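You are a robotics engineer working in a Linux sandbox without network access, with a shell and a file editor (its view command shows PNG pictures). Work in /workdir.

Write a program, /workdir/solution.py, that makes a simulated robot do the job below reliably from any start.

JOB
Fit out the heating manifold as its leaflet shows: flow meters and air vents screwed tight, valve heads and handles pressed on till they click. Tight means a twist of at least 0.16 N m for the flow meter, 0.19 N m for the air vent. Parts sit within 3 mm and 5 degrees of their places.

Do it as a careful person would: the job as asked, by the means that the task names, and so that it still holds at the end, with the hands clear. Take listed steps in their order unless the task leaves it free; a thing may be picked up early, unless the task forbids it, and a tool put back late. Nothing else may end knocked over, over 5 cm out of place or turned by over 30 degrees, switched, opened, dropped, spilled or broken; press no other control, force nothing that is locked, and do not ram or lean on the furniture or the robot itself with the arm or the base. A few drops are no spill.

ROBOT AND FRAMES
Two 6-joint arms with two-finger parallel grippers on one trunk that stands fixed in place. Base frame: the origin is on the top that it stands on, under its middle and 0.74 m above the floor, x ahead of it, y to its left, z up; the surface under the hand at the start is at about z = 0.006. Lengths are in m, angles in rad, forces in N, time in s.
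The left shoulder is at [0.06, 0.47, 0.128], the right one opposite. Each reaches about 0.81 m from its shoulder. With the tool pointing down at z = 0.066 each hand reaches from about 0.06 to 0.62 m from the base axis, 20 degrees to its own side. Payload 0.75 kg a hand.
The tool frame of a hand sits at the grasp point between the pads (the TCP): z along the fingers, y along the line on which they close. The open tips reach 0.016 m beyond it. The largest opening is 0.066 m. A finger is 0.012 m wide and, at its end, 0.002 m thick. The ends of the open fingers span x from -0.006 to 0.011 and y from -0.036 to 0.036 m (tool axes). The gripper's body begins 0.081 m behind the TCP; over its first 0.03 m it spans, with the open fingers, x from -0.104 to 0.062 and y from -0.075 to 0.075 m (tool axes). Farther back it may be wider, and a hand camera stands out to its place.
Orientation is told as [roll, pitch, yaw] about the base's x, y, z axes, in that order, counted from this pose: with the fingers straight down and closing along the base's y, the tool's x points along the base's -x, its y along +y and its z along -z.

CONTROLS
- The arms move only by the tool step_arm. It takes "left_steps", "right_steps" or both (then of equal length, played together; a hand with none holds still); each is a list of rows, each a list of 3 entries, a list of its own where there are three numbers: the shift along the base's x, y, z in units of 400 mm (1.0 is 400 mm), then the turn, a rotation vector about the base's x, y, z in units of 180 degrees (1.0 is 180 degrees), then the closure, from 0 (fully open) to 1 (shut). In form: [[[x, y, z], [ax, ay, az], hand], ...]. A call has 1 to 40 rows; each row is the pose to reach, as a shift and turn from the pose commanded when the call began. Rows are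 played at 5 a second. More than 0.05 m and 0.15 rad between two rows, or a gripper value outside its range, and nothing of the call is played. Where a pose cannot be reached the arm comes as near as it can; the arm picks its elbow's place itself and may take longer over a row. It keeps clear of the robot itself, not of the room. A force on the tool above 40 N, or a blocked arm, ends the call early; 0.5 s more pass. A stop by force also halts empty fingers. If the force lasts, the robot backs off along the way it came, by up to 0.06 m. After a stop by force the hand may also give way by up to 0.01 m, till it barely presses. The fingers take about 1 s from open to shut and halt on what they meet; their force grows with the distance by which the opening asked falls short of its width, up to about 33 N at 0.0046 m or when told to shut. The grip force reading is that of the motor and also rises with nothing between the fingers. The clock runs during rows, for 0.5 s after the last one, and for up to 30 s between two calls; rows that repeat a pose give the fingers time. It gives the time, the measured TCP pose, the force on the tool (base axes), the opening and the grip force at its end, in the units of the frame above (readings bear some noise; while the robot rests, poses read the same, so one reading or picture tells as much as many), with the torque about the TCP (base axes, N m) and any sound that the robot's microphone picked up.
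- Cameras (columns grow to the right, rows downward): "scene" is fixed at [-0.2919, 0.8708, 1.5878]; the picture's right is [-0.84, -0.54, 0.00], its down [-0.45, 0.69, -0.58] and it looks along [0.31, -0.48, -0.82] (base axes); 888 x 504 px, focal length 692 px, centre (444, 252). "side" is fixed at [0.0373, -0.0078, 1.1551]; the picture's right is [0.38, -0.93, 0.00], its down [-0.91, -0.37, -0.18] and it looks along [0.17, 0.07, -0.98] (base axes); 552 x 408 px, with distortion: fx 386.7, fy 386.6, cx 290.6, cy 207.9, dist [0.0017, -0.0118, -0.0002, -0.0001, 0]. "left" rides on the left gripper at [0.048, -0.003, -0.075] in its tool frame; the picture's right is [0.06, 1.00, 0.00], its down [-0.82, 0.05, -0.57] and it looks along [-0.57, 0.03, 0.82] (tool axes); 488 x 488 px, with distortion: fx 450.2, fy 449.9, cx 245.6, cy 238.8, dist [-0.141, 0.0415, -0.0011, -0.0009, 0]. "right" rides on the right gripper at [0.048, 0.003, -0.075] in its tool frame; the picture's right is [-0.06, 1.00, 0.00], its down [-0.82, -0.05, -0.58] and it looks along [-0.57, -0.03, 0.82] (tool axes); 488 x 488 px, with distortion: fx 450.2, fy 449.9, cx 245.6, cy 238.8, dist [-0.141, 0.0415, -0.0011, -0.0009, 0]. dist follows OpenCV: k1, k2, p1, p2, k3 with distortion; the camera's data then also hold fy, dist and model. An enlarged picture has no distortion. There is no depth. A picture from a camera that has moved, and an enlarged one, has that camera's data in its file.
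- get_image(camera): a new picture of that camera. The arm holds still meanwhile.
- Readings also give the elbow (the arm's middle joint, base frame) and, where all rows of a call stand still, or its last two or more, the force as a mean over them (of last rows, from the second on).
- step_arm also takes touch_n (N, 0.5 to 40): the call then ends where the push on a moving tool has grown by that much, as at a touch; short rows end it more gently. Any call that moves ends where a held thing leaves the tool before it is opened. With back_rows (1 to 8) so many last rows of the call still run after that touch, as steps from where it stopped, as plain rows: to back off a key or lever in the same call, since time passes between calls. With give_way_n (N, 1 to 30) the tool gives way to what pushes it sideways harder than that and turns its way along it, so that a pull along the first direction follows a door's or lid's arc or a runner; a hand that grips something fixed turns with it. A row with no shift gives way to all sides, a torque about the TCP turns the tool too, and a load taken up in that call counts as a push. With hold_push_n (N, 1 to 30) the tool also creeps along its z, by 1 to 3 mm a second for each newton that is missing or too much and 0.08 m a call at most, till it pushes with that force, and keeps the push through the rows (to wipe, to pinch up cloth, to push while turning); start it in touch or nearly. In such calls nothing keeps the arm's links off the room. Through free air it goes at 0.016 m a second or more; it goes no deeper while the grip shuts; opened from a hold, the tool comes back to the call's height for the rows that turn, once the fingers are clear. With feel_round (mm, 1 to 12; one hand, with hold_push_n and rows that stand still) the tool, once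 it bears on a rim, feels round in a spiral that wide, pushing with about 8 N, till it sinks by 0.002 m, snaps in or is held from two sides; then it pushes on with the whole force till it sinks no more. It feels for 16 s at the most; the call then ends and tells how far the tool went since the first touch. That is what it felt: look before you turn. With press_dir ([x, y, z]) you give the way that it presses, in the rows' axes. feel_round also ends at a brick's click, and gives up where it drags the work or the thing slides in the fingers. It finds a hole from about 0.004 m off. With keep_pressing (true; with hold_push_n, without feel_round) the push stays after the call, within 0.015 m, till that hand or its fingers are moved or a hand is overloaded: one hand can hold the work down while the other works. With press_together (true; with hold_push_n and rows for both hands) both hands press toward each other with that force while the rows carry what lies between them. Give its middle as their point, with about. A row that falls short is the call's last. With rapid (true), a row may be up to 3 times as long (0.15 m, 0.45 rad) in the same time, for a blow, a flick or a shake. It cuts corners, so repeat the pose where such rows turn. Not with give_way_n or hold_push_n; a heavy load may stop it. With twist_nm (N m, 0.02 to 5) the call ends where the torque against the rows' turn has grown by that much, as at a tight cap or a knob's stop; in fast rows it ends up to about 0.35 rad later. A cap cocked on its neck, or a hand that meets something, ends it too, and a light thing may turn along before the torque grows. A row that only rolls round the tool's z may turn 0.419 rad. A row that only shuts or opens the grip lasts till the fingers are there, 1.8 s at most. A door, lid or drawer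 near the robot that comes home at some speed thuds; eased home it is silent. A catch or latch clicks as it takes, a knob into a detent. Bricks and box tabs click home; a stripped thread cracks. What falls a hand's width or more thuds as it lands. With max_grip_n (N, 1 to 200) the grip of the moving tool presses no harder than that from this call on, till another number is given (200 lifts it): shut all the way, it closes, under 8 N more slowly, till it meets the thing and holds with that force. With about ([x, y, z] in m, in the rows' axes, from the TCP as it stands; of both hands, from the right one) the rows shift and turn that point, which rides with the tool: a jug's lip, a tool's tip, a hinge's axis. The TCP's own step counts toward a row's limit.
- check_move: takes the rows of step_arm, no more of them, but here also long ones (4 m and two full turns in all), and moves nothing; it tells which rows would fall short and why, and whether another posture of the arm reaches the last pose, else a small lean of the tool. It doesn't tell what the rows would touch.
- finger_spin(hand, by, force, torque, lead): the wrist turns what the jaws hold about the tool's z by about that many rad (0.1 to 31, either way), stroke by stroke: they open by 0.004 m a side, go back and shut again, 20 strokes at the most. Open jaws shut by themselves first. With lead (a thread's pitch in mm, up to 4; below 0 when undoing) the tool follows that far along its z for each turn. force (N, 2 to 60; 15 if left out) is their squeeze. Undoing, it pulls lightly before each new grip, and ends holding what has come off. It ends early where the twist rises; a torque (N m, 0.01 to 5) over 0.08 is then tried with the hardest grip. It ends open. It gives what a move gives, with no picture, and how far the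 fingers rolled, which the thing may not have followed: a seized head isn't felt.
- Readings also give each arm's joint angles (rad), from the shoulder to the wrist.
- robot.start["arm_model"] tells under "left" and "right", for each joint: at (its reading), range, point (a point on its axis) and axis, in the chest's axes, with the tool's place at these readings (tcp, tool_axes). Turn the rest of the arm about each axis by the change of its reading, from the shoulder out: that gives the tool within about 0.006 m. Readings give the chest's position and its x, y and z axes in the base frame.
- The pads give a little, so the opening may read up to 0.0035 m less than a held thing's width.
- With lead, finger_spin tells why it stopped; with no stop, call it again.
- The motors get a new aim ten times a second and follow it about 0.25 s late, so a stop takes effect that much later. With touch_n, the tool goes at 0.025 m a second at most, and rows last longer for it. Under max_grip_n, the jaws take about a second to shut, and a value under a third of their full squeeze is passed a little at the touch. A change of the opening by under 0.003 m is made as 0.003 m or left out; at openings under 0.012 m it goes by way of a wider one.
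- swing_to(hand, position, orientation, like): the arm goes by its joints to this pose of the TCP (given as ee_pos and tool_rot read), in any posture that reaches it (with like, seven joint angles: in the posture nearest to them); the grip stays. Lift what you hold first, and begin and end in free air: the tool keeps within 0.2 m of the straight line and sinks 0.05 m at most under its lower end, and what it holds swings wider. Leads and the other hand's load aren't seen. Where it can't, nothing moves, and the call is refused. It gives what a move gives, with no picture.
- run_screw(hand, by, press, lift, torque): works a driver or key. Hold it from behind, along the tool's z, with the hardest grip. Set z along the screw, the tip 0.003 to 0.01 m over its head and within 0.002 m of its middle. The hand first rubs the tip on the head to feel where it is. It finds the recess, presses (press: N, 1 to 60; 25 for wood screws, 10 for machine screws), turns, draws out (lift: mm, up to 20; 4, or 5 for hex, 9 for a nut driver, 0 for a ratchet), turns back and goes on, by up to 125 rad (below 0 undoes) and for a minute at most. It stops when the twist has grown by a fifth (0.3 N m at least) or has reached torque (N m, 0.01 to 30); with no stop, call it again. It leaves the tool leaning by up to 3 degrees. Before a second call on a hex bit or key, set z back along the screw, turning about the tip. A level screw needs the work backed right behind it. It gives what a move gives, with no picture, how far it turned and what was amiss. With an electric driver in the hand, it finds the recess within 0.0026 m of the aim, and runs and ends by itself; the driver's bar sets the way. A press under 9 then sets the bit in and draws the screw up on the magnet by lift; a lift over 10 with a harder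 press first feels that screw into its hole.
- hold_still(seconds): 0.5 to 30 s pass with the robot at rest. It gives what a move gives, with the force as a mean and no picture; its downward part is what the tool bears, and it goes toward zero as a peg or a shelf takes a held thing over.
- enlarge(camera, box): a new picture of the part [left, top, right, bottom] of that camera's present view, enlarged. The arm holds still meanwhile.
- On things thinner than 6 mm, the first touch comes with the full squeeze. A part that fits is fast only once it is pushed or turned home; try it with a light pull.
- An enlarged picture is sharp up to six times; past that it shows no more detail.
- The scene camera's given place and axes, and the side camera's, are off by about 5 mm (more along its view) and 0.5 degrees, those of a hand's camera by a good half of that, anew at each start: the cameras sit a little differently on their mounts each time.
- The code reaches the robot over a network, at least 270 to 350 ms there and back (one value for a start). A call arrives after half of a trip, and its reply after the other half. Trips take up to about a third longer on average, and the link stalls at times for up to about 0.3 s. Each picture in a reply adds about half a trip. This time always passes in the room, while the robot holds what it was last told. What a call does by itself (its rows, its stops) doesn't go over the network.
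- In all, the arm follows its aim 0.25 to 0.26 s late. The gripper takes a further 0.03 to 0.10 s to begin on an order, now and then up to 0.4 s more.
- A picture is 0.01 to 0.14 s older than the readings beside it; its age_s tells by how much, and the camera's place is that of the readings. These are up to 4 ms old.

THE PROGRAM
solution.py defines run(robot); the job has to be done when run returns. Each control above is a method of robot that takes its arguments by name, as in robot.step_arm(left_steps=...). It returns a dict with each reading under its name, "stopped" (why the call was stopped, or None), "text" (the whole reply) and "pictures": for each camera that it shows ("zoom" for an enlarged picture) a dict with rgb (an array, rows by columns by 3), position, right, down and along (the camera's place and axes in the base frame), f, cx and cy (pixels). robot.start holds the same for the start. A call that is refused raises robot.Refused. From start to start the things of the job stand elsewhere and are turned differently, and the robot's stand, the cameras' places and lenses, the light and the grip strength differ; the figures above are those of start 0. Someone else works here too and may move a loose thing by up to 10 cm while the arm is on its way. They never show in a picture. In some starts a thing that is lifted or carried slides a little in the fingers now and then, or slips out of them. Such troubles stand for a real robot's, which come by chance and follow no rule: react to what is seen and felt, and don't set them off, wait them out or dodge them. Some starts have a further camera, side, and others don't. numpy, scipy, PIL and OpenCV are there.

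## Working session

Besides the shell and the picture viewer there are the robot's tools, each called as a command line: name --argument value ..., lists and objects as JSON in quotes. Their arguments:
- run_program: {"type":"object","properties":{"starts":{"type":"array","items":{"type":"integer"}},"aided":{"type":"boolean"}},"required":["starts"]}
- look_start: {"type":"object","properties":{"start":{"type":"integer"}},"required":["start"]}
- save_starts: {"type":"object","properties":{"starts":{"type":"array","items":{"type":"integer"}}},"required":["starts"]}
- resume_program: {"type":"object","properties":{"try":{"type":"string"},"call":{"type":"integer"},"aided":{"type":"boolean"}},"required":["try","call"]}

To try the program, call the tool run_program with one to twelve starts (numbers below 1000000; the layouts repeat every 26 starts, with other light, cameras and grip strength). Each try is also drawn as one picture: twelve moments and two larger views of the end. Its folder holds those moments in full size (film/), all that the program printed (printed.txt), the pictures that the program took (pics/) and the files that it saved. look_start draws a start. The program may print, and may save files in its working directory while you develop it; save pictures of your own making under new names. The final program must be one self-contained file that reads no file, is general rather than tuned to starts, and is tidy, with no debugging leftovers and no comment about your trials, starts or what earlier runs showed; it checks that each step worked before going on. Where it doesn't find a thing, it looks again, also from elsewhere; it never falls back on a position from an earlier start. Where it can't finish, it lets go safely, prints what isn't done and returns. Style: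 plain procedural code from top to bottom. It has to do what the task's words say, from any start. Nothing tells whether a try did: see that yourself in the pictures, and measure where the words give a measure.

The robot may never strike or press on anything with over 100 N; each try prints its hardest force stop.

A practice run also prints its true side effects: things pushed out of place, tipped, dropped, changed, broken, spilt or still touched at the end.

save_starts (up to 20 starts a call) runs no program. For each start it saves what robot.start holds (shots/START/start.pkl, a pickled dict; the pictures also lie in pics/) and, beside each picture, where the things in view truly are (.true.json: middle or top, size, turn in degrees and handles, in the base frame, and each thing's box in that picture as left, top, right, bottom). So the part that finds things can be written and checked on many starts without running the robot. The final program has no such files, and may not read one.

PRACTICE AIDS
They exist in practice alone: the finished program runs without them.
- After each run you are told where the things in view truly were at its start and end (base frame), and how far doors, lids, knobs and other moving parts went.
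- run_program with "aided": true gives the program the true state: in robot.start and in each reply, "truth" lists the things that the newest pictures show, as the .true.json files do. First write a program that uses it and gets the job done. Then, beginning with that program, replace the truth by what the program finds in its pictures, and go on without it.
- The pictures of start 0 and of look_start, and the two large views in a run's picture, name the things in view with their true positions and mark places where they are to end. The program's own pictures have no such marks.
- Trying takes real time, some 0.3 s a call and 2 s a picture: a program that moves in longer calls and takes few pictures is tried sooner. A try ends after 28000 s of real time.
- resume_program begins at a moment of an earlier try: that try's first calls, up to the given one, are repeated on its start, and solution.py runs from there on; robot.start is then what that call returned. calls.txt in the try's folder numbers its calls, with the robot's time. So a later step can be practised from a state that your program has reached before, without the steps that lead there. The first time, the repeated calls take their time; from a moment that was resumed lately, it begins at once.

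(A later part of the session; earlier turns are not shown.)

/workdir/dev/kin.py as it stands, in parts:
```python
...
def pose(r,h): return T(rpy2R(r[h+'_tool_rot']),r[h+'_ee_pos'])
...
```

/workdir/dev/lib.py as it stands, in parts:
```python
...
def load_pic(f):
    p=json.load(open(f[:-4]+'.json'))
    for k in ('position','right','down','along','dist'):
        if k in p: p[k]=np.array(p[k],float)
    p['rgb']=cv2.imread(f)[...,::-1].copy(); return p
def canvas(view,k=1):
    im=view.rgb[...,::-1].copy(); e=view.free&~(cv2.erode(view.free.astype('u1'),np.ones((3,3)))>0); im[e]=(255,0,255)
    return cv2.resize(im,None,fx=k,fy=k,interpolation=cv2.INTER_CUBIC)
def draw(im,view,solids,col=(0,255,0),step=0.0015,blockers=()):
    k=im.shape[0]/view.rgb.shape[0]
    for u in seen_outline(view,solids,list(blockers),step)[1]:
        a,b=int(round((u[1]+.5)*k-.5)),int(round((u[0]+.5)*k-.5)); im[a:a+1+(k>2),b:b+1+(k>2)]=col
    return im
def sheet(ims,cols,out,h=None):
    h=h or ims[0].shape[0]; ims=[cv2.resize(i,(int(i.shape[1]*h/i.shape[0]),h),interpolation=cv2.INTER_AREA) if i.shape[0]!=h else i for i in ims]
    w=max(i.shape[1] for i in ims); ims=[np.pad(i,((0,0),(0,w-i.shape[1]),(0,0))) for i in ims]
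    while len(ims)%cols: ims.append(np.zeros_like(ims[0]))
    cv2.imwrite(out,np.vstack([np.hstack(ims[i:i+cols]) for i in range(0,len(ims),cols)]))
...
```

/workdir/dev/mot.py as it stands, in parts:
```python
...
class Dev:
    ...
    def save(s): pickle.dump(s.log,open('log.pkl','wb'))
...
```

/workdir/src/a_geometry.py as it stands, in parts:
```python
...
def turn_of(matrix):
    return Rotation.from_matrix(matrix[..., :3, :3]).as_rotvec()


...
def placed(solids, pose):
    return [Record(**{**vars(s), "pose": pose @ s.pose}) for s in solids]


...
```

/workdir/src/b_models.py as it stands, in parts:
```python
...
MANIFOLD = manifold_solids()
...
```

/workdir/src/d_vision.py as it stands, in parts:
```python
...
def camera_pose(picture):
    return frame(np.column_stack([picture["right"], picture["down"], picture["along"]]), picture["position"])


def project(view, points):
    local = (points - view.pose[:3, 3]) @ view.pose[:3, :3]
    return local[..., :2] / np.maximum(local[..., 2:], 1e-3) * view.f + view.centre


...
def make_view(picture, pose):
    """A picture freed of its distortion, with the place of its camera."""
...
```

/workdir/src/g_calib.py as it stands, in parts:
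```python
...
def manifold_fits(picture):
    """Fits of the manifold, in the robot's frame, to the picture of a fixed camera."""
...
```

```bash
cd /workdir && cat src/i_survey.py && cat dev/lib.py && cat src/d_vision.py
```

```text
# ---------------------------------------------------------------- looking over the bench

def bench_cells():
    """Points at a part's height all over the bench where a part may lie."""
    cells = np.array(list(product(np.arange(-0.34, 0.27, 0.02), np.arange(-0.44, 0.53, 0.02), [0.0])))
    cells[:, 2] = 0.018 + np.max([2 * s.half * (distance_to(s, cells) < 0.001) for s in MANIFOLD[:2]], 0)
    return cells[np.min([distance_to(s, cells) for s in fixtures()], 0) > 0.008]


def cells_shown(pose, cells, solids):
    """Which cells a hand's camera at this pose shows well, clear of its open fingers."""
    local = (cells - pose[:3, 3]) @ pose[:3, :3]
    u, v = np.abs(local[:, 0] / local[:, 2]), local[:, 1] / local[:, 2]
    shown = ((local[:, 2] > 0.1) & (length(local) < 0.52) & (np.abs(v) < 0.47)
             & ((u < 0.2 + 0.25 * np.maximum(v, 0)) | (v < -0.36) & (u < 0.45))
             & (unit(pose[:3, 3] - cells)[:, 2] > 0.7))
    shown[shown] = ~hidden(solids, pose[:3, 3], cells[shown])
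    return shown


def survey_stations(hand, cells):
    """Postures high over the bench, and the cells that each shows."""
    poses = []
    for heading, reach, tilt, twist in product(SIDE[hand] * np.linspace(-0.1, 1.28, 9), (0.2, 0.29, 0.38, 0.46),
                                               (-0.45, -0.1, 0.3), (-2.8, -1.5, 0, 1.5, 2.8)):
        wrist = shoulder(hand) + reach * turn(heading * Z) @ X + (0.43 - 0.3 * reach) * Z
        poses.append(pointing(wrist, heading, tilt) @ spin(twist * Z) @ shift(HAND * Z))
    joints = solve_linkage(hand, np.array(poses), 1)
    joints = joints[reachable(joints) & (joints[:, 2] > 0.6) & (clearance(hand, joints, OPEN, obstacles()) > 0.04)]
    solids = [s for s in obstacles() if max(s.radius, s.half) > 0.02]
    return joints, np.array([cells_shown(pose, cells, solids) for pose in tool_at(hand, joints) @ S.arms[hand].mount])


def look_from(hand, joints):
    """Go there and look; gives the view, or None."""
    if not arrive(hand, joints, OPEN):
        return None
    S.views.append(look(hand))
    return S.views[-1]


def empty_seats(kind):
    return [seat for seat in S.seats if seat.kind == kind and seat.state == "empty"]


def all_found():
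    return all(sum(part.kind == kind for part in S.parts) >= len(empty_seats(kind)) for kind in HOMES)


def survey():
    """Look over the bench, first where it has been seen least, till all loose parts are accounted for."""
    solids = obstacles()
    seen = sum((cells_shown(view.pose, S.cells, solids) for view in S.views), np.zeros(len(S.cells)))
    for hand, least in zip(HANDS[::-1] * 3, (25, 25, 4, 4, 1, 1)):
        if all_found():
            break
        joints, shown = survey_stations(hand, S.cells)
        own = np.where(carry(S.manifold, S.cells)[:, 1] * SIDE[hand] < 0.03, 1, 0.3)
        for _ in range(10):
            gain = shown @ (0.25 ** seen * own) / (1 + 0.1 * np.abs(joints - joints_now(hand)).max(1))
            best = gain.argmax()
            if gain[best] < least or all_found():
                break
            view = look_from(hand, joints[best])
            if view:
                notice([view])
                seen += shown[best]
            shown[best] = False


def stations_for(hand, target, distances, margin=0.025):
    """Postures from which the hand's camera sees target, the directions from target to it, and how clear it sees."""
    stations = product(distances, np.arange(-np.pi, np.pi, np.pi / 12), (-0.6, -0.3, 0, 0.3))
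    joints = joints_for(hand, np.array([viewpoint(hand, target, *station) for station in stations]))
    joints = joints[reachable(joints) & (joints[:, 2] > 0.55) & (joints[:, 4] > 0.5)]
    joints = joints[clearance(hand, joints, OPEN, obstacles()) > margin]
    eyes, solids = (tool_at(hand, joints) @ S.arms[hand].mount)[:, :3, 3], fixtures()
    round_about = target + 0.018 * np.array([X, -X, Y, -Y, Z])
    sight = np.array([1 - hidden(solids, eye, round_about).mean() for eye in eyes])
    return joints, unit(eyes - target), sight


def look_near(place):
    """Look closely at a place from up to three sides, till nothing is missing and the parts there are made out well."""
    def unsure_here(part):
        return not part.sure and length(part.pose[:2, 3] - place[:2]) < 0.08

    def worth(hand, joints, direction, sight):
        far = np.abs(joints - joints_now(hand)).max()
        return 2 * sight + direction[2] - 0.1 * far - sum(direction @ other for other in taken)

    S.views, taken, target = [], [], np.append(place[:2], 0.02)
    options = [(hand, *option) for hand in HANDS for option in zip(*stations_for(hand, target, (0.26, 0.32)))]
    while options and len(taken) < 3 and (not all_found() or any(map(unsure_here, S.parts))):
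        hand, joints, direction, _ = max(options, key=lambda option: worth(*option))
        taken.append(direction)
        if look_from(hand, joints):
            S.parts = [part for part in S.parts if not unsure_here(part)]
            notice(S.views)
    for part in filter(unsure_here, S.parts):
        part.sure = True


def find_parts():
    """Account for all loose parts: look where one was last seen, then everywhere, and again at those seen badly."""
    if not all_found() and S.last_seen is not None:
        look_near(S.last_seen)
    survey()
    for _ in range(12):
        unsure = [part for part in S.parts if not part.sure]
        if not unsure:
            break
        note('unsure', unsure[0].kind, np.round(unsure[0].pose[:3, 3] * 1000))
        look_near(unsure[0].pose[:3, 3])
        survey()


def get_bearings():
    """Find the manifold, gauge both arms on it, and find the leaflet; gives whether all that worked."""
    for hand in HANDS:
        swing(hand, PARK)
    S.manifold = spot_manifold()
    if S.manifold is None:
        return False
    S.leaflet = shift((0.09, 0.03, 0))  # as near as it can stand, till it has been seen
    for hand in HANDS:
        S.arms[hand].base = invert(S.manifold)
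    for hand in HANDS:
        if not calibrate(hand):
            return False
        joints, directions, _ = stations_for(hand, np.array([0.07, 0.03 - 0.2 * SIDE[hand], 0.09]), (0.25, 0.3), 0.04)
        if len(joints):
            look_from(hand, joints[(directions @ unit(np.array([-0.6, 0, 0.8]))).argmax()])
    S.manifold[:3, 3] = np.mean([invert(S.arms[hand].base)[:3, 3] for hand in HANDS], 0)
    S.leaflet = spot_leaflet()
    note('leaflet', S.leaflet[:2, 3], turn_of(S.leaflet)[2])
    S.cells = bench_cells()
    return True


import glob,pickle,sys,os,json,time
for _f in sorted(glob.glob('/workdir/src/[a-w]_*.py')): exec(compile(open(_f).read(),_f,'exec'))
np.set_printoptions(precision=4,suppress=True,linewidth=220)
def note(*a): print(*a)
def checkpoint(*a): pass
def load_view(f,keep_arms=False):
    hand,pic,opening,d=pickle.load(open(f,'rb')); pic['rgb']=cv2.imdecode(pic['rgb'],1)
    if keep_arms: d.pop('arms')
    vars(S).update(d); return hand_view(hand,pic,opening)
def load_pic(f):
    p=json.load(open(f[:-4]+'.json'))
    for k in ('position','right','down','along','dist'):
        if k in p: p[k]=np.array(p[k],float)
    p['rgb']=cv2.imread(f)[...,::-1].copy(); return p
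def canvas(view,k=1):
    im=view.rgb[...,::-1].copy(); e=view.free&~(cv2.erode(view.free.astype('u1'),np.ones((3,3)))>0); im[e]=(255,0,255)
    return cv2.resize(im,None,fx=k,fy=k,interpolation=cv2.INTER_CUBIC)
def draw(im,view,solids,col=(0,255,0),step=0.0015,blockers=()):
    k=im.shape[0]/view.rgb.shape[0]
    for u in seen_outline(view,solids,list(blockers),step)[1]:
        a,b=int(round((u[1]+.5)*k-.5)),int(round((u[0]+.5)*k-.5)); im[a:a+1+(k>2),b:b+1+(k>2)]=col
    return im
def sheet(ims,cols,out,h=None):
    h=h or ims[0].shape[0]; ims=[cv2.resize(i,(int(i.shape[1]*h/i.shape[0]),h),interpolation=cv2.INTER_AREA) if i.shape[0]!=h else i for i in ims]
    w=max(i.shape[1] for i in ims); ims=[np.pad(i,((0,0),(0,w-i.shape[1]),(0,0))) for i in ims]
    while len(ims)%cols: ims.append(np.zeros_like(ims[0]))
    cv2.imwrite(out,np.vstack([np.hstack(ims[i:i+cols]) for i in range(0,len(ims),cols)]))
def label(im,t): cv2.putText(im,str(t),(4,16),0,0.55,(0,0,0),3); cv2.putText(im,str(t),(4,16),0,0.55,(0,255,255),1); return im
def load_state(run,n=None):
    run=glob.glob(f'/workdir/runs/{run}*')[0]
    f=f'{run}/states/{n:04d}.pkl' if n is not None else sorted(glob.glob(run+'/states/*.pkl'))[-1]
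    d,_=pickle.load(open(f,'rb')); vars(S).clear(); vars(S).update(d); S.views=[]; S.known_merits={}
    print(np.round(S.manifold[:2,3],3),np.round(turn_of(S.manifold),3),[np.round(invert(a.base)[:2,3],3) for a in S.arms.values()]); S.manifold[:3, 3] = np.mean([invert(S.arms[hand].base)[:3, 3] for hand in HANDS], 0)
    S.blocked=getattr(S,"blocked",[])
    for p in S.parts: p.sure=getattr(p,"sure",True)
    if not hasattr(S,'seats'): S.heard=[]; S.seats=[Record(kind=kind,pose=pose,state="empty") for kind in HOMES for pose in HOMES[kind]]
# ---------------------------------------------------------------- pictures

CLOSE_REACHES = (7, 5, 3, 2, 2)  # pixels, from round to round of a fit
STEPS = np.arange(-0.015, 0.0151, 0.001)


def camera_pose(picture):
    return frame(np.column_stack([picture["right"], picture["down"], picture["along"]]), picture["position"])


def project(view, points):
    local = (points - view.pose[:3, 3]) @ view.pose[:3, :3]
    return local[..., :2] / np.maximum(local[..., 2:], 1e-3) * view.f + view.centre


def rays_through(view, pixels):
    return np.insert((pixels - view.centre) / view.f, 2, 1, -1) @ view.pose[:3, :3].T


def drop_onto(view, pixels, height):
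    """The points at this height that the pixels show."""
    rays, eye = rays_through(view, pixels), view.pose[:3, 3]
    return eye + rays * (height - eye[2]) / np.minimum(rays[..., 2:], -1e-3)


def paint(view, clouds, grow):
    """A mask of the picture that the convex hulls of these point clouds cover."""
    mask = np.zeros(view.free.shape, np.uint8)
    for cloud in clouds:
        depth = (cloud - view.pose[:3, 3]) @ view.pose[:3, 2] - 0.012
        front, back = cloud[depth > 0], cloud[depth <= 0]
        part = (depth[depth > 0, None] / (depth[depth > 0, None] - depth[depth <= 0]))[..., None]
        cloud = np.vstack([front, (front[:, None] + part * (back - front[:, None])).reshape(-1, 3)])
        if len(cloud):
            cv2.fillConvexPoly(mask, cv2.convexHull(project(view, cloud).round().astype(np.int32)), 1)
    return cv2.dilate(mask, cv2.getStructuringElement(cv2.MORPH_ELLIPSE, (2 * grow + 1,) * 2)) > 0


def make_view(picture, pose):
    """A picture freed of its distortion, with the place of its camera."""
    rgb, f, margin = picture["rgb"], picture["f"], 20 * ("dist" in picture)
    centre = np.array([picture["cx"], picture["cy"]]) - 0.5
    lens = np.array([[f, 0, centre[0]], [0, picture.get("fy", f), centre[1]], [0, 0, 1]])
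    centre = centre + margin
    size = np.array(rgb.shape[1::-1])
    u, v = cv2.initUndistortRectifyMap(lens, np.array(picture.get("dist", np.zeros(5))), None,
                                       np.array([[f, 0, centre[0]], [0, f, centre[1]], [0, 0, 1]]),
                                       tuple(size + 2 * margin), cv2.CV_32FC1)
    rgb = cv2.remap(rgb, u, v, cv2.INTER_CUBIC, borderMode=cv2.BORDER_REPLICATE)
    return Record(rgb=rgb, tone=cv2.GaussianBlur(np.sqrt(rgb.astype(np.float32) / 255 + 0.02), (0, 0), 0.8),
                  f=f, centre=centre, pose=pose, free=(u > 2) & (v > 2) & (u < size[0] - 3) & (v < size[1] - 3))


def hand_view(hand, picture, opening):
    arm, joints = S.arms[hand], joints_now(hand)
    tool = tool_at(hand, joints)
    view = make_view(picture, tool @ arm.mount)
    view.hand, view.joints, view.tool, view.whole = hand, joints, tool, view.free
    fingers = [carry(tool, finger) for finger in finger_points(opening)]
    view.free = view.whole & ~paint(view, fingers, int(arm.doubt * view.f / 0.1))
    return view


def is_free(view, pixels):
    size = np.array(view.free.shape[::-1])
    u, v = np.moveaxis(np.clip(pixels.round(), 0, size - 1).astype(int), -1, 0)
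    return view.free[v, u]


def seen_outline(view, solids, blockers, step):
    """The visible points of the solids' outline, their pixels and their normals in the picture."""
    eye = view.pose[:3, 3]
    points, tangents = outline(solids, eye, step)
    pixels = project(view, points)
    keep = is_free(view, pixels) & (points[:, 2] > 0.0005)
    keep[keep] = ~hidden(solids + blockers, eye, points[keep])
    along = unit(project(view, points + 1e-4 * tangents) - pixels)
    return points[keep], pixels[keep], along[keep, ::-1] * [-1, 1]


def sample(image, pixels):
    return cv2.remap(image, pixels.astype(np.float32), None, cv2.INTER_LINEAR, borderMode=cv2.BORDER_REPLICATE)


def nearest_edges(view, pixels, normals, reach):
    """For each pixel, how far along its normal the likeliest edge lies, and whether there is one."""
    t = np.arange(-reach - 1, reach + 1.01, 0.5)
    across = pixels[:, None] + t[:, None] * normals[:, None]
    tone = sum(sample(view.tone, across + a * normals[:, None, ::-1] * [1, -1]) for a in (-1.5, 0, 1.5)) / 3
    slope = length(tone[:, 2:] - tone[:, :-2])
    before, here, after = slope[:, :-2], slope[:, 1:-1], slope[:, 2:]
    merit = ((here >= after) & (here > before)) * np.sqrt(here) * np.exp(-0.85 * (t[2:-2] / reach) ** 2)
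    best = (np.arange(len(pixels)), merit.argmax(1))
    before, here, after = before[best], here[best], after[best]
    offset = t[2:-2][best[1]] + 0.25 * (before - after) / np.minimum(before - 2 * here + after, -1e-6)
    return offset, (here > 0.02) & (merit[best] > 0)


def nudged(pose, change, axes):
    return frame(turn(axes @ change[3:]) @ pose[:3, :3], pose[:3, 3] + axes @ change[:3])


def fit_outline(views, solids, start, doubt, reaches, step, blockers=(), axes=np.eye(3)):
    """Pull the solids' pose onto the edges in the views.

    doubt: by how much start may be off, in shifts along and turns about the axes.
    Gives the pose, the share of the outline that lies on edges, its length, and how sure the fit is.
    """
    change, prior = np.zeros(6), np.diag(np.array(doubt, float) ** -2)
    fit = Record(pose=start, share=0.0, count=0, sureness=prior)
    for reach in reaches:
        rows, offsets, found = [], [], []
        for view in views:
            points, pixels, normals = seen_outline(view, placed(solids, fit.pose), list(blockers), step)
            if len(points):
                depth = (points - view.pose[:3, 3]) @ view.pose[:3, 2]
                pull = np.column_stack([normals * view.f, -(normals * (pixels - view.centre)).sum(1)])
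                pull = pull @ view.pose[:3, :3].T / depth[:, None]
                rows.append(np.hstack([pull @ axes, np.cross(points - fit.pose[:3, 3], pull) @ axes]))
                offset, good = nearest_edges(view, pixels, normals, reach)
                offsets.append(offset)
                found.append(good)
        if sum(map(len, rows)) < 10:
            return Record(pose=start, share=0.0, count=0, sureness=prior)
        rows, offsets, found = np.vstack(rows), np.hstack(offsets), np.hstack(found)
        scale, move = max(reach / 4, 0.5), np.zeros(6)
        for _ in range(8):
            weight = found / (1 + ((rows @ move - offsets) / scale) ** 2) ** 2 / (3 * scale) ** 2
            sureness = rows.T @ (rows * weight[:, None]) + prior
            move = np.linalg.solve(sureness, rows.T @ (weight * offsets) - prior @ change)
        change += move
        fit = Record(pose=nudged(start, change, axes), count=len(rows), sureness=sureness,
                     share=np.mean(found & (np.abs(rows @ move - offsets) < 2 * scale)))
    return fit


def edge_maps(view, shrink):
    """How much each pixel of the shrunk picture looks like an edge, for eight directions."""
    tone = cv2.resize(view.tone, None, fx=1 / shrink, fy=1 / shrink, interpolation=cv2.INTER_AREA)
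    gx, gy = cv2.Sobel(tone, cv2.CV_32F, 1, 0) / 8, cv2.Sobel(tone, cv2.CV_32F, 0, 1) / 8
    xx, xy, yy = (gx * gx).sum(2), (gx * gy).sum(2), (gy * gy).sum(2)
    strength, direction = 1 - 0.02 / (np.sqrt(xx + yy) + 0.02), np.arctan2(2 * xy, xx - yy) / 2
    free = cv2.resize(view.free.astype(np.float32), tone.shape[1::-1], interpolation=cv2.INTER_AREA) > 0.99
    maps = [cv2.dilate(strength * np.cos(direction - i * np.pi / 8) ** 16, np.ones((3, 3))) for i in range(8)]
    return np.array([(cv2.GaussianBlur(m, (0, 0), 0.8) - cv2.blur(m, (15, 15))) * free for m in maps])


def direction_bins(normals):
    return np.round(np.arctan2(normals[:, 1], normals[:, 0]) / np.pi * 8).astype(int) % 8


def likely_poses(view, solids, poses, shifts, blockers, count):
    """Of the poses, each moved by each of the shifts, some unlike ones whose outline lies best on edges."""
    maps, scores = edge_maps(view, 2), np.zeros((len(poses), len(shifts)))
    for i, pose in enumerate(poses):
        points, _, normals = seen_outline(view, placed(solids, pose), blockers, 0.002)
        pixels = np.clip(project(view, points + shifts[:, None]) / 2 + 0.25, 0, len(maps[0]) - 1)
        u, v = np.moveaxis(pixels.astype(int), -1, 0)
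        scores[i] = maps[direction_bins(normals), v, u].sum(1) / (len(points) + 30) ** 0.7
    chosen = []
    for _ in range(count):
        i, j = np.unravel_index(scores.argmax(), scores.shape)
        chosen.append(shift(shifts[j]) @ poses[i])
        alike = length(turn_of(poses @ invert(poses[i]))) < 0.1
        scores[np.ix_(alike, length(shifts - shifts[j]) < 0.0025)] = -np.inf
    return chosen


def slide_outline(view, solids, poses, span, step, blockers=(), shrink=2):
    """Slide the outline for each pose over the picture by up to span (rad); gives scores and the best poses."""
    n = int(span * view.f / shrink)
    maps, results = np.pad(edge_maps(view, shrink), ((0, 0), (n + 1, n + 1), (n + 1, n + 1))), []
    for pose in poses:
        _, pixels, normals = seen_outline(view, placed(solids, pose), list(blockers), step)
        if len(pixels) < 10:
            continue
        bins = direction_bins(normals)
        weights = (np.bincount(bins, minlength=8) + 10.0) ** -0.5
        score = np.zeros((2 * n + 1, 2 * n + 1), np.float32)
        for (u, v), i in zip(np.round((pixels + 0.5) / shrink + 0.5).astype(int), bins):
            score += weights[i] * maps[i, v:v + 2 * n + 1, u:u + 2 * n + 1]
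        v, u = np.unravel_index(score.argmax(), score.shape)
        old, new = unit(rays_through(view, pixels.mean(0) + np.array([[0, 0], [u - n, v - n]]) * shrink))
        results.append((score.max(), spin(np.cross(old, new), view.pose[:3, 3]) @ pose))
    return sorted(results, key=lambda r: -r[0])
```

```bash
cd /workdir && python3 - <<'E'
from PIL import Image
import glob
fs=sorted(glob.glob('runs/044_start2006/pics/0*_left.png'))[1:]
ims=[Image.open(f).convert('RGB').resize((300,300)) for f in fs]
W=Image.new('RGB',(1500,900+504))
for i,im in enumerate(ims[:15]): W.paste(im,((i%5)*300,(i//5)*300))
W.paste(Image.open('runs/044_start2006/pics/003_scene.png').convert('RGB'),(0,900))
W.paste(Image.open('runs/044_start2006/pics/000_side.png').convert('RGB'),(890,900))
W.save('tmp/a.png')
E
```

```text
(no output)
```

View /workdir/tmp/a.png

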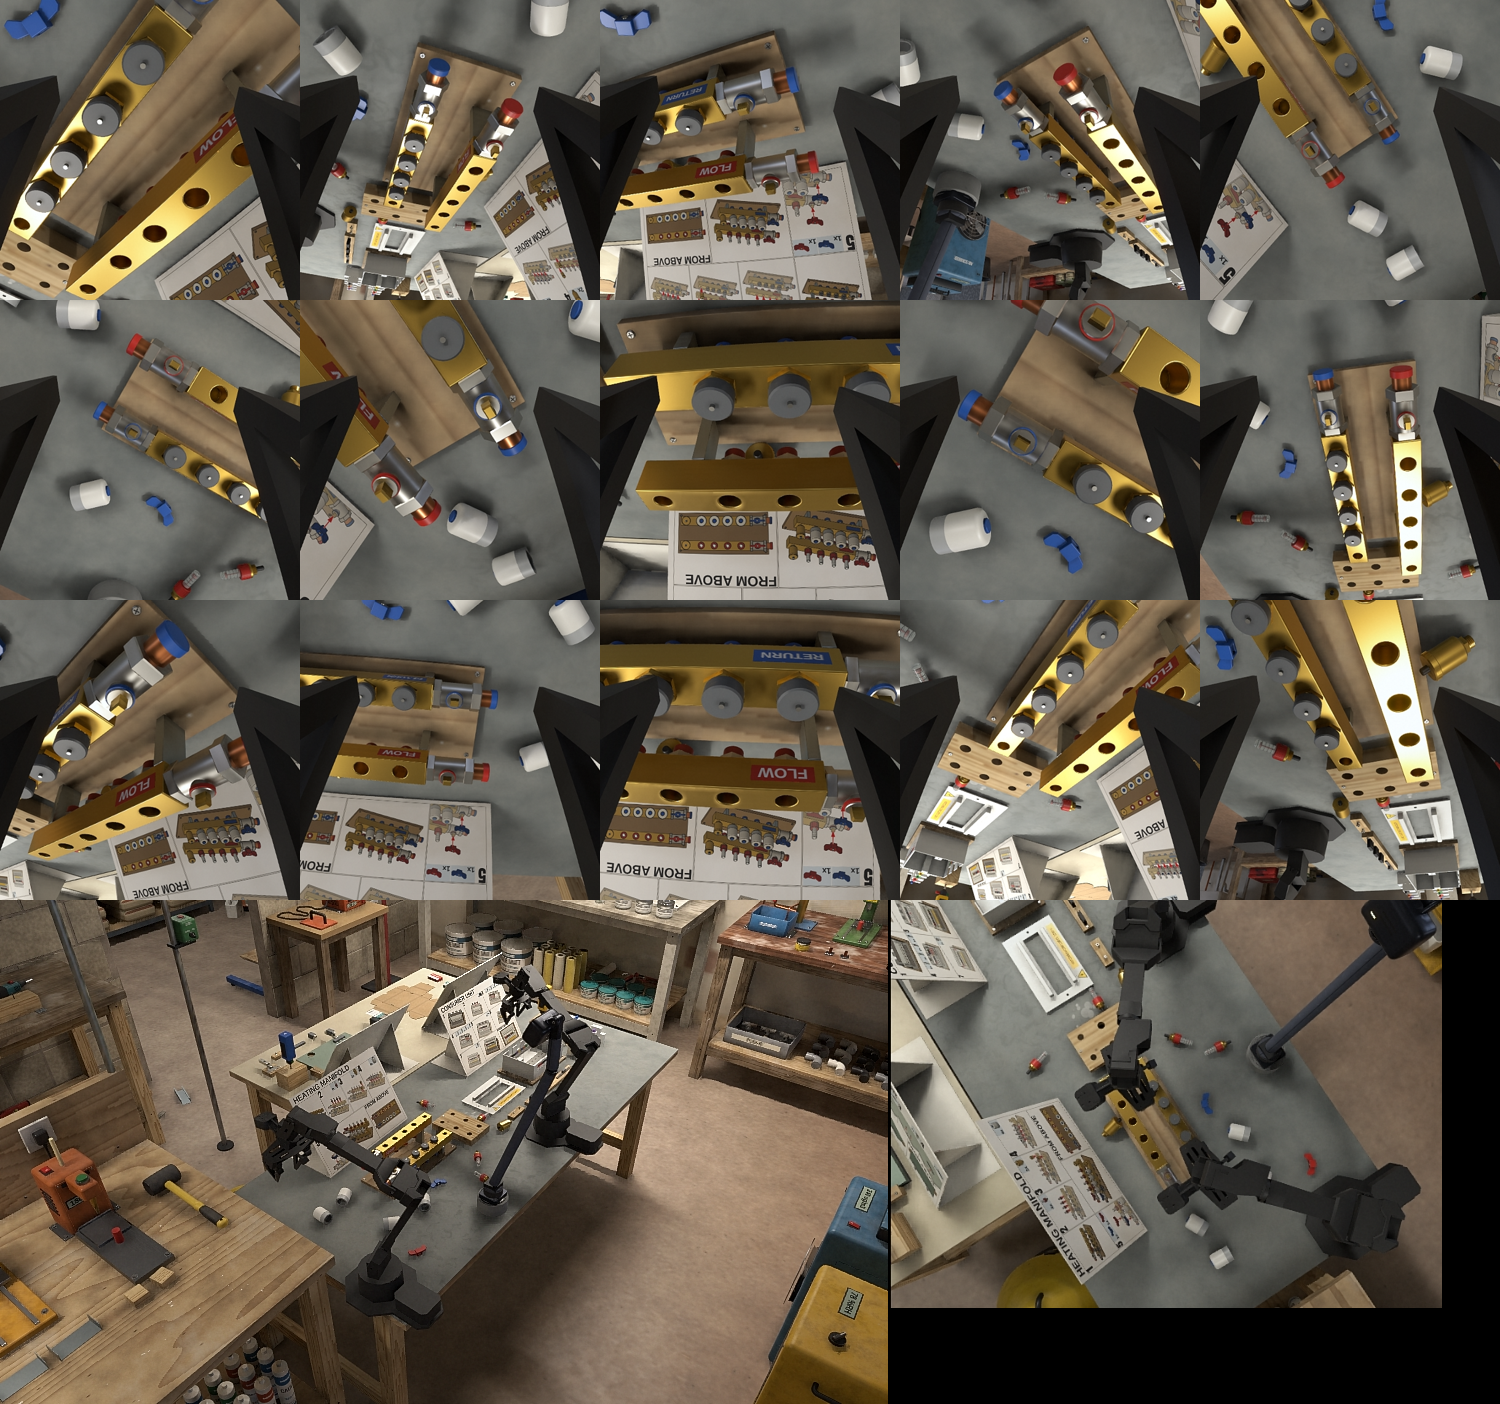

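```bash
cd /workdir && cat > tmp/q1.py <<'E'
exec(open('/workdir/dev/lib.py').read())
R='/workdir/runs/044_start2006/pics/'
ims=[]
for f in ('003_scene','000_scene','000_side'):
    p=load_pic(R+f+'.png')
    fits=manifold_fits(p)
    for fit in fits: print(f,round(fit.share,2),fit.count,np.round(fit.pose[:3,3],3),np.round(turn_of(fit.pose),3))
    v=make_view(p,camera_pose(p)); b=max(fits,key=lambda f:f.share)
    im=draw(canvas(v,3),v,placed(MANIFOLD,b.pose)); c=(project(v,b.pose[:3,3])*3).astype(int)
    ims.append(im[max(c[1]-300,0):c[1]+300,max(c[0]-300,0):c[0]+300])
sheet(ims,3,'tmp/a.png',600)
E
python3 tmp/q1.py; ls runs/044_start2006; cat src/b_models.py
```

```text
003_scene 0.66 1319 [ 0.334  0.04  -0.   ] [0.007 0.006 0.012]
003_scene 0.7 1315 [ 0.334  0.039 -0.   ] [0.01  0.005 0.013]
003_scene 0.57 1306 [ 0.328  0.037 -0.   ] [0.018 0.    0.052]
003_scene 0.66 1319 [ 0.334  0.04  -0.   ] [0.007 0.006 0.013]
000_scene 0.71 1319 [ 0.335  0.04  -0.   ] [0.009 0.005 0.009]
000_scene 0.73 1316 [ 0.335  0.039 -0.   ] [0.011 0.005 0.009]
000_scene 0.7 1319 [ 0.334  0.04  -0.   ] [0.009 0.006 0.014]
000_scene 0.69 1321 [ 0.334  0.041 -0.   ] [0.004 0.005 0.012]
000_side 0.57 1305 [ 0.347 -0.015 -0.   ] [ 0.    -0.     0.007]
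000_side 0.58 1304 [ 0.347 -0.015  0.   ] [ 0.001 -0.001  0.007]
000_side 0.41 1293 [ 0.344 -0.013 -0.   ] [-0.   -0.    0.06]
000_side 0.47 1336 [ 0.35  -0.012  0.   ] [-0.001 -0.006  0.049]
calls.txt
film
film.png
pics
printed.txt
solution.py
# ---------------------------------------------------------------- the manifold and its parts

FLOW, RETURN = np.array([0.045, 0, 0.108]), np.array([-0.045, 0, 0.074])  # middle of each bar's top
PORTS_Y, VENT_Y, STEM_Y = (-0.075, -0.025, 0.025, 0.075), -0.135, 0.1354
BOARD_TOP, RACK_TOP = 0.012, 0.028
METER_HOLES = [np.array([x, y, RACK_TOP]) for x in (-0.08, -0.02) for y in (-0.235, -0.295)]
VENT_HOLES = [np.array([0.042, y, RACK_TOP]) for y in (-0.235, -0.295)]


def manifold_solids():
    solids = [box((-0.075, 0.075), (-0.165, 0.175), (0, BOARD_TOP), "wood"),
              box((-0.108, 0.07), (-0.323, -0.207), (0, RACK_TOP), "wood")]
    solids += [rod(p, p, 0.0097) for p in METER_HOLES] + [rod(p, p, 0.0067) for p in VENT_HOLES]
    for top, colour in ((FLOW, "red"), (RETURN, "blue")):
        across = (-0.0169, 0.0169)
        bar = [box(across, (-0.155, 0.1075), (-0.033, 0), "brass"),
               box((-0.0170, -0.0169), (0.044, 0.0985), (-0.025, -0.0087), colour),
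               box(across, (0.094, 0.106), (BOARD_TOP - top[2], -0.033)),
               box(across, (-0.111, -0.099), (BOARD_TOP - top[2], -0.033)),
               rod(VENT_Y * Y, VENT_Y * Y, 0.008),
               box((-0.0035, 0.0035), (STEM_Y - 0.005, STEM_Y + 0.005), (0.005, 0.015)),
               rod((0, STEM_Y, 0.001), (0, STEM_Y, 0.005), 0.01),
               rod((0, 0.1075, -0.0165), (0, 0.165, -0.0165), 0.0175, None, False),
               rod((0, 0.165, -0.0165), (0, 0.181, -0.0165), 0.011, None, False),
               rod((0, 0.181, -0.0165), (0, 0.188, -0.0165), 0.0124, colour)]
        bar += [rod((0, y, -0.051), (0, y, -0.033), 0.01, colour, False) for y in PORTS_Y]
        solids += placed(bar, shift(top))
    spigot = lathe((0, 0.0055, 0.016, None, False), (0.0055, 0.0163, 0.014), (0.0163, 0.0205, 0.0018))
    for y in PORTS_Y:
        solids += [rod(FLOW + y * Y, FLOW + y * Y, 0.0095)] + placed(spigot, shift(RETURN + y * Y))
    return solids


def handle_solids(colour):
    wing = [(0.0093, -0.0088), (0.0246, -0.0056), (0.0281, -0.0015), (0.0276, 0.0113), (0.0224, 0.013),
            (0.0093, 0.0037)]
    wings = [prism(wing, 0.003, spin(a * Z) @ spin(np.pi / 2 * X), colour) for a in (0, np.pi)]
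    return [box((-0.0093, 0.0093), (-0.0078, 0.0078), (-0.013, 0.004), colour),
            rod(0.004 * Z, 0.0052 * Z, 0.0036, "grey")] + wings


MANIFOLD = manifold_solids()
SHAPES = {
    "flow meter": lathe((-0.0385, -0.0234, 0.0039, "dark"), (-0.0234, -0.015, 0.009, "brass"),
                        (-0.015, -0.0114, 0.013, "brass"), (-0.0114, 0.0053, 0.01315, "red"),
                        (0.0053, 0.0377, 0.007, "clear"), (0.0377, 0.039, 0.0055, "clear", False)),
    "air vent": lathe((-0.033, -0.024, 0.0068, "brass"), (-0.024, -0.0175, 0.0095, "brass", False),
                      (-0.0175, -0.015, 0.014, "brass", False), (-0.015, 0.0173, 0.016, "brass"),
                      (0.0173, 0.0238, 0.017, "brass"), (0.0238, 0.0251, 0.0158, "brass"),
                      (0.0251, 0.033, 0.0044, "dark")),
    "valve head": lathe((-0.0275, -0.0115, 0.0198, "grey"), (-0.0275, -0.0275, 0.0152, "grey"),
                        (-0.0115, 0.0221, 0.020, "white"), (0.0221, 0.025, 0.0165, "white", False),
                        (0.025, 0.0275, 0.008, "blue")),
    "red handle": handle_solids("red"),
    "blue handle": handle_solids("blue"),
}
# Where the middle of each part sits when it is home, in the leaflet's order.
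HOMES = {
    "flow meter": [shift(FLOW + y * Y + 0.015 * Z) for y in PORTS_Y],
    "air vent": [shift(top + VENT_Y * Y + 0.024 * Z) for top in (FLOW, RETURN)],
    "valve head": [shift(RETURN + y * Y + 0.0335 * Z) for y in PORTS_Y],
    "red handle": [shift(FLOW + STEM_Y * Y + 0.018 * Z) @ spin(np.pi / 2 * Z)],
    "blue handle": [shift(RETURN + STEM_Y * Y + 0.018 * Z) @ spin(np.pi / 2 * Z)],
}


def is_handle(kind):
    return kind.endswith("handle")
```

View /workdir/tmp/a.png

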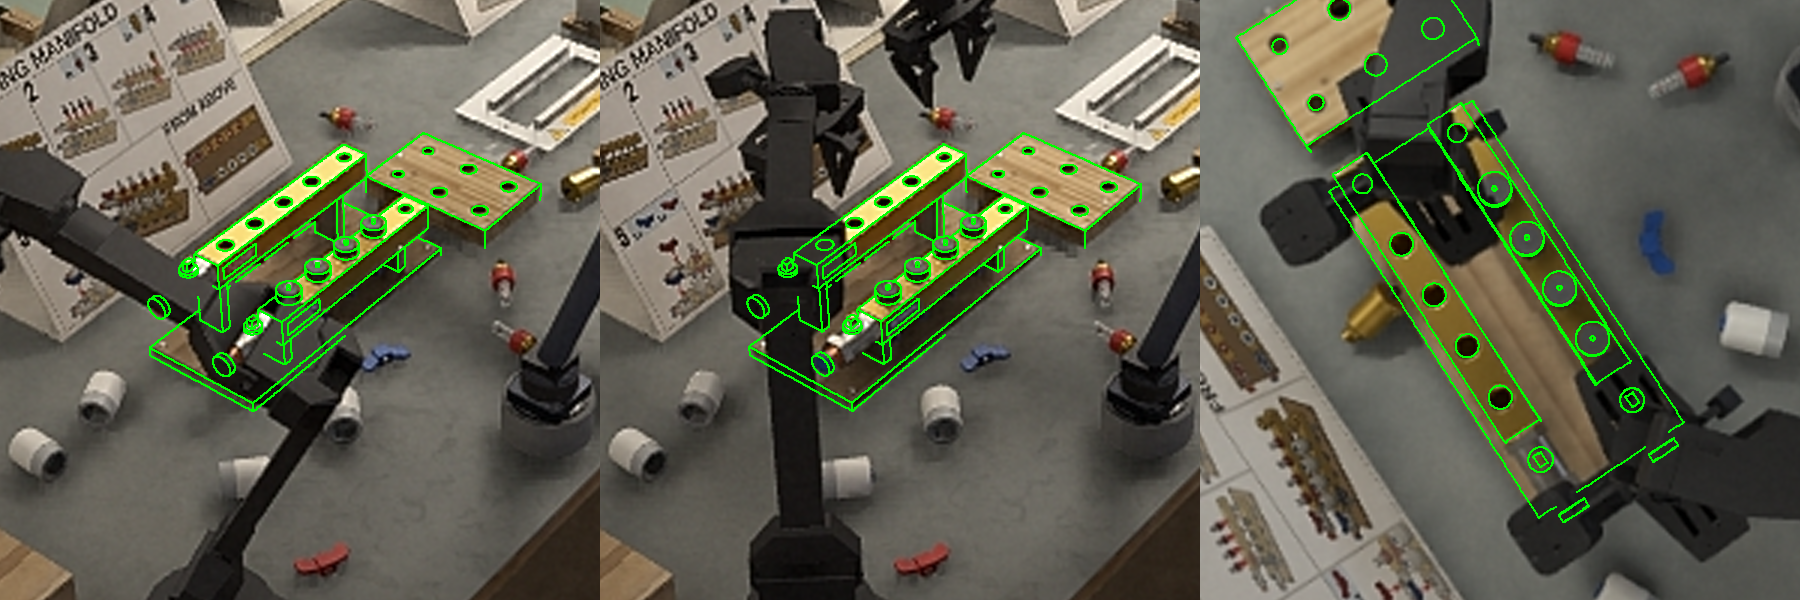

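```bash
cd /workdir && cat src/c_arms.py src/e_motion.py && cat runs/044_start2006/pics/007_left.json
```

```text
# ---------------------------------------------------------------- the arms

SIDE = {"left": -1.0, "right": 1.0}
UPPER_ARM, UPPER_BEND, FOREARM, HAND = np.hypot(0.3, 0.05955), np.arctan2(0.05955, 0.3), 0.3, 0.1997
JOINT_LOW = np.array([-1.0, -1.3, 0.34, -2.95, -1.75, -2.95])
JOINT_HIGH = np.array([1.31, 1.17, 2.65, 2.95, 2.12, 2.95])
JOINT_ROOM = np.array([0.06, 0.08, 0.36, 0.25, 0.12, 0.25])  # how far from these it is best to keep
FRICTION = np.array([4.7, 11.7, 7.5, 1.5, 1.5, 6.0]) * 1e-3  # by how much each joint trails its aim
STIFFNESS = np.array([230, 230, 230, 60, 60, 6])  # N m / rad
DOWN = np.diag([-1.0, 1, -1])
OPEN = 0.066
PAD_X = 0.002  # the pads' middle in the tool frame
# A finger's cross-sections in the tool frame: z, x from, x to, inner face, outer face (from its pad).
FINGER = np.array([(0.016, -0.004, 0.0095, 0, 0.002), (0.0, -0.009, 0.013, 0.0, 0.009),
                   (-0.03, -0.0205, 0.0195, 0.002, 0.022), (-0.053, -0.028, 0.028, 0.005, 0.028),
                   (-0.075, -0.028, 0.028, 0.006, 0.028)])
# Balls (x, y, z, radius) that cover the gripper's body, cameras and wrist.
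PALM = np.array([(x, y, -0.09, 0.015) for x in (-0.008, 0.019) for y in np.linspace(-0.063, 0.063, 7)]
                + [(x, y, z, 0.018) for x, z in ((-0.065, -0.128), (-0.098, -0.113)) for y in (-0.012, 0.012)]
                + [(0.052, 0, -0.083, 0.016), (-0.008, 0, -0.118, 0.036), (-0.003, 0, -0.16, 0.033),
                   (0, 0, -0.2, 0.04)])


def about(axis, angles):
    """Rotation matrices about one coordinate axis."""
    i, j = (axis + 1) % 3, (axis + 2) % 3
    rot = np.zeros(np.shape(angles) + (3, 3))
    rot[..., axis, axis], rot[..., i, i], rot[..., j, j] = 1, np.cos(angles), np.cos(angles)
    rot[..., j, i], rot[..., i, j] = np.sin(angles), -np.sin(angles)
    return rot


def shoulder(hand):
    return np.array([0.06, -0.47 * SIDE[hand], 0.128])


def linkage(hand, joints):
    """Tool pose and elbow in the robot's own frame, for one or many sets of joint angles."""
    q, side = np.moveaxis(joints, -1, 0), SIDE[hand]
    heading = about(2, side * q[0])
    elbow = shoulder(hand) + (heading @ about(1, q[1] + UPPER_BEND))[..., 2] * UPPER_ARM
    forearm = heading @ about(1, q[1] + q[2])
    rot = forearm @ about(2, side * q[3]) @ about(1, q[4]) @ about(2, side * q[5])
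    return frame(rot, elbow + forearm[..., 2] * FOREARM + rot[..., 2] * HAND), elbow


def solve_linkage(hand, poses, bend):
    """Joint angles for poses in the robot's own frame, the wrist bent down (+1) or up (-1)."""
    rot, side = poses[..., :3, :3], SIDE[hand]
    wrist = poses[..., :3, 3] - rot[..., 2] * HAND - shoulder(hand)
    heading = np.arctan2(wrist[..., 1], wrist[..., 0])
    fold = np.arccos(np.clip((length(wrist) ** 2 - UPPER_ARM ** 2 - FOREARM ** 2) / (2 * UPPER_ARM * FOREARM), -1, 1))
    lean = (np.arctan2(length(wrist[..., :2]), wrist[..., 2])
            - np.arctan2(FOREARM * np.sin(fold), UPPER_ARM + FOREARM * np.cos(fold)))
    n = np.swapaxes(about(2, heading) @ about(1, lean + fold), -1, -2) @ rot
    return np.stack([side * heading, lean - UPPER_BEND, fold + UPPER_BEND,
                     side * np.arctan2(bend * n[..., 1, 2], bend * n[..., 0, 2]),
                     bend * np.arccos(np.clip(n[..., 2, 2], -1, 1)),
                     side * np.arctan2(bend * n[..., 2, 1], -bend * n[..., 2, 0])], -1)


def tool_at(hand, joints):
    """Where the tool truly is when the joints read like this."""
    arm = S.arms[hand]
    return arm.base @ linkage(hand, joints + arm.offsets)[0]


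def joints_for(hand, poses, bend=1):
    arm = S.arms[hand]
    return solve_linkage(hand, invert(arm.base) @ poses, bend) - arm.offsets


def reachable(joints):
    """Within the joints' ranges, and neither elbow nor wrist straight."""
    return ((joints > JOINT_LOW) & (joints < JOINT_HIGH)).all(-1) & (np.abs(joints[..., 4]) > 0.28)


def read_pose(hand, reply):
    return frame(Rotation.from_euler("xyz", reply[hand + "_tool_rot"]).as_matrix() @ DOWN, reply[hand + "_ee_pos"])


def bend_now(hand):
    return 1 if S.last[hand + "_joint angles"][5] > 0 else -1


def joints_now(hand):
    return solve_linkage(hand, read_pose(hand, S.last), bend_now(hand))


def grip_width(hand):
    return S.last[hand + "_grip_width"]


def tool_now(hand):
    return tool_at(hand, joints_now(hand))


def sag(hand, joints):
    """By how much gravity leaves the joints past their aim."""
    pose = linkage(hand, joints)[0]
    reach = length((pose[..., :3, 3] - 0.11 * pose[..., :3, 2] - shoulder(hand))[..., :2])
    return 0.04 * reach[..., None] * np.eye(6)[1] + 0.010 * np.eye(6)[2]


def finger_points(opening, count=11):
    z = np.linspace(FINGER[0, 0], FINGER[-1, 0], count)
    x0, x1, inner, outer = (np.interp(-z, -FINGER[:, 0], FINGER[:, k]) for k in range(1, 5))
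    return np.array([np.column_stack([x0 + t * (x1 - x0), side * (opening / 2 + face), z])
                     for side in (-1, 1) for t in (0, 0.5, 1) for face in (inner, outer)]).reshape(2, -1, 3)


# ---------------------------------------------------------------- moving

def call(name, **arguments):
    reply = getattr(S.robot, name)(**arguments)
    if "left_ee_pos" in reply:
        S.last = reply
    if reply.get("heard"):
        S.heard.append(str(reply["heard"]))
    return reply


def look(hand):
    """A view from the hand's camera, taken once the arm has come to rest."""
    call("hold_still", seconds=0.5)
    return hand_view(hand, call("get_image", camera=hand)["pictures"][hand], grip_width(hand))


def swing(hand, joints):
    arm = S.arms[hand]
    arm.aim = linkage(hand, joints - sag(hand, joints) + arm.trim)[0]
    call("swing_to", hand=hand, position=arm.aim[:3, 3].tolist(), like=np.insert(joints, 2, 0).tolist(),
         orientation=Rotation.from_matrix(arm.aim[:3, :3] @ DOWN).as_euler("xyz").tolist())


def relax(hand):
    """Aim the arm at where it is. After a stop or a push the robot does not tell its aim."""
    try:
        swing(hand, joints_now(hand))
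    except S.robot.Refused:
        note('relax refused')
        S.arms[hand].trim = np.zeros(6)


def play(hand, aims, **options):
    """Send poses in the robot's own frame as rows; gives the reply."""
    arm = S.arms[hand]
    for first in range(0, len(aims), 40):
        batch = aims[first:first + 40]
        rows = [[((aim[:3, 3] - arm.aim[:3, 3]) / 0.4).tolist(),
                 (turn_of(aim[:3, :3] @ arm.aim[:3, :3].T) / np.pi).tolist(), arm.closure] for aim in batch]
        reply = call("step_arm", **{hand + "_steps": rows}, **options)
        arm.aim = batch[-1]
        if "out of reach" in reply["text"]:
            arm.barred.append(tool_now(hand))
        if reply["stopped"] or "hold_push_n" in options or "out of reach" in reply["text"]:
            relax(hand)
            break
    return reply


def follow(hand, path, stride=0.04, **options):
    """Move along a path of joint readings, allowing for sag and friction."""
    arm, path = S.arms[hand], np.array(path)
    last_step = path[-1] - path[-2]
    arm.way = np.where(np.abs(last_step) > 0.002, np.sign(last_step), arm.way)
    aims = np.vstack([solve_linkage(hand, arm.aim, bend_now(hand)),
                      path[1:] - sag(hand, path[1:]) + arm.trim + 0.6 * FRICTION * arm.way])
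    fine = linkage(hand, np.vstack([np.linspace(a, b, 2 + int(np.abs(b - a).max() / 0.004))[1:]
                                    for a, b in zip(aims, aims[1:])]))[0]
    fine = np.concatenate([arm.aim[None], fine])
    cost = np.cumsum(np.maximum(length(np.diff(fine[:, :3, 3], axis=0)) / stride,
                                length(turn_of(fine[1:] @ invert(fine[:-1]))) / 0.135))
    count = int(cost[-1] + 1 + min(cost[-1], 3))
    pace = np.minimum(np.arange(count, 0, -1) / 4, 1) ** 1.5
    rows = np.append(np.searchsorted(cost, cost[-1] * np.cumsum(pace)[:-1] / pace.sum()), len(cost) - 1)
    return play(hand, list(fine[1:][rows]), **options)


def straight(start, end, step=0.008):
    """Poses along a straight line, both ends included."""
    rotation = turn_of(end[:3, :3] @ start[:3, :3].T)
    t = np.linspace(0, 1, 2 + int(max(length(end[:3, 3] - start[:3, 3]), 0.15 * length(rotation)) / step))[:, None]
    return frame(turn(t * rotation) @ start[:3, :3], start[:3, 3] + t * (end[:3, 3] - start[:3, 3]))


def glide(hand, goal, stride=0.02, **options):
    return follow(hand, joints_for(hand, straight(tool_now(hand), goal), bend_now(hand)), stride, **options)


def feel_to(hand, goal, stride, force, slack):
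    """Glide toward goal till the tool is within slack of it or barred; gives how far it is short.

    The joints' friction feigns a touch as they set off, so they are set going first, and a stop is tried again.
    """
    for attempt in range(4):
        start = tool_now(hand)
        glide(hand, straight(start, goal, 0.0025)[1])
        stopped = glide(hand, goal, stride, touch_n=force)["stopped"]
        moved, short = (length((tool_now(hand) - pose)[:3, 3]) for pose in (start, goal))
        if not stopped or short < slack or attempt and moved < 0.0015:
            break
        note('early touch', round(short * 1000, 1))
    return short


def settle(hand, goal, within, tries, tip=np.zeros(3)):
    """Correct the aim till the tool's point tip is where goal puts it."""
    arm, wanted = S.arms[hand], joints_for(hand, goal, bend_now(hand))
    for _ in range(tries):
        pose = tool_now(hand)
        miss = length((carry(pose, tip) - carry(goal, tip)) * [1, 1, 0.5])
        if max(miss, 0.06 * length(turn_of(invert(goal) @ pose))) < within:
            return
        error = np.clip(wanted - joints_now(hand), -0.03, 0.03)
        arm.trim = np.clip(arm.trim + 0.8 * error, -0.04, 0.04)
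        follow(hand, [wanted - error, wanted])


def set_opening(hand, opening, **options):
    arm = S.arms[hand]
    arm.closure = float(np.clip(1 - opening / OPEN, 0, 1))
    play(hand, [arm.aim], **options)


def pointing(pos, heading, tilt=0.0):
    """The tool at pos, its fingers tilted from straight down toward heading, its camera behind them."""
    return frame(turn(heading * Z) @ turn(-tilt * Y) @ DOWN, pos)


{"position": [0.282, 0.11, 0.2656], "right": [0.8074, 0.59, 0.0079], "down": [0.5131, -0.7086, 0.4844], "along": [0.2914, -0.3871, -0.8748], "f": 450.2, "cx": 245.6, "cy": 238.8, "fy": 449.9, "dist": [-0.141, 0.0415, -0.0011, -0.0009, 0], "model": "radial", "age_s": 0.054}
```

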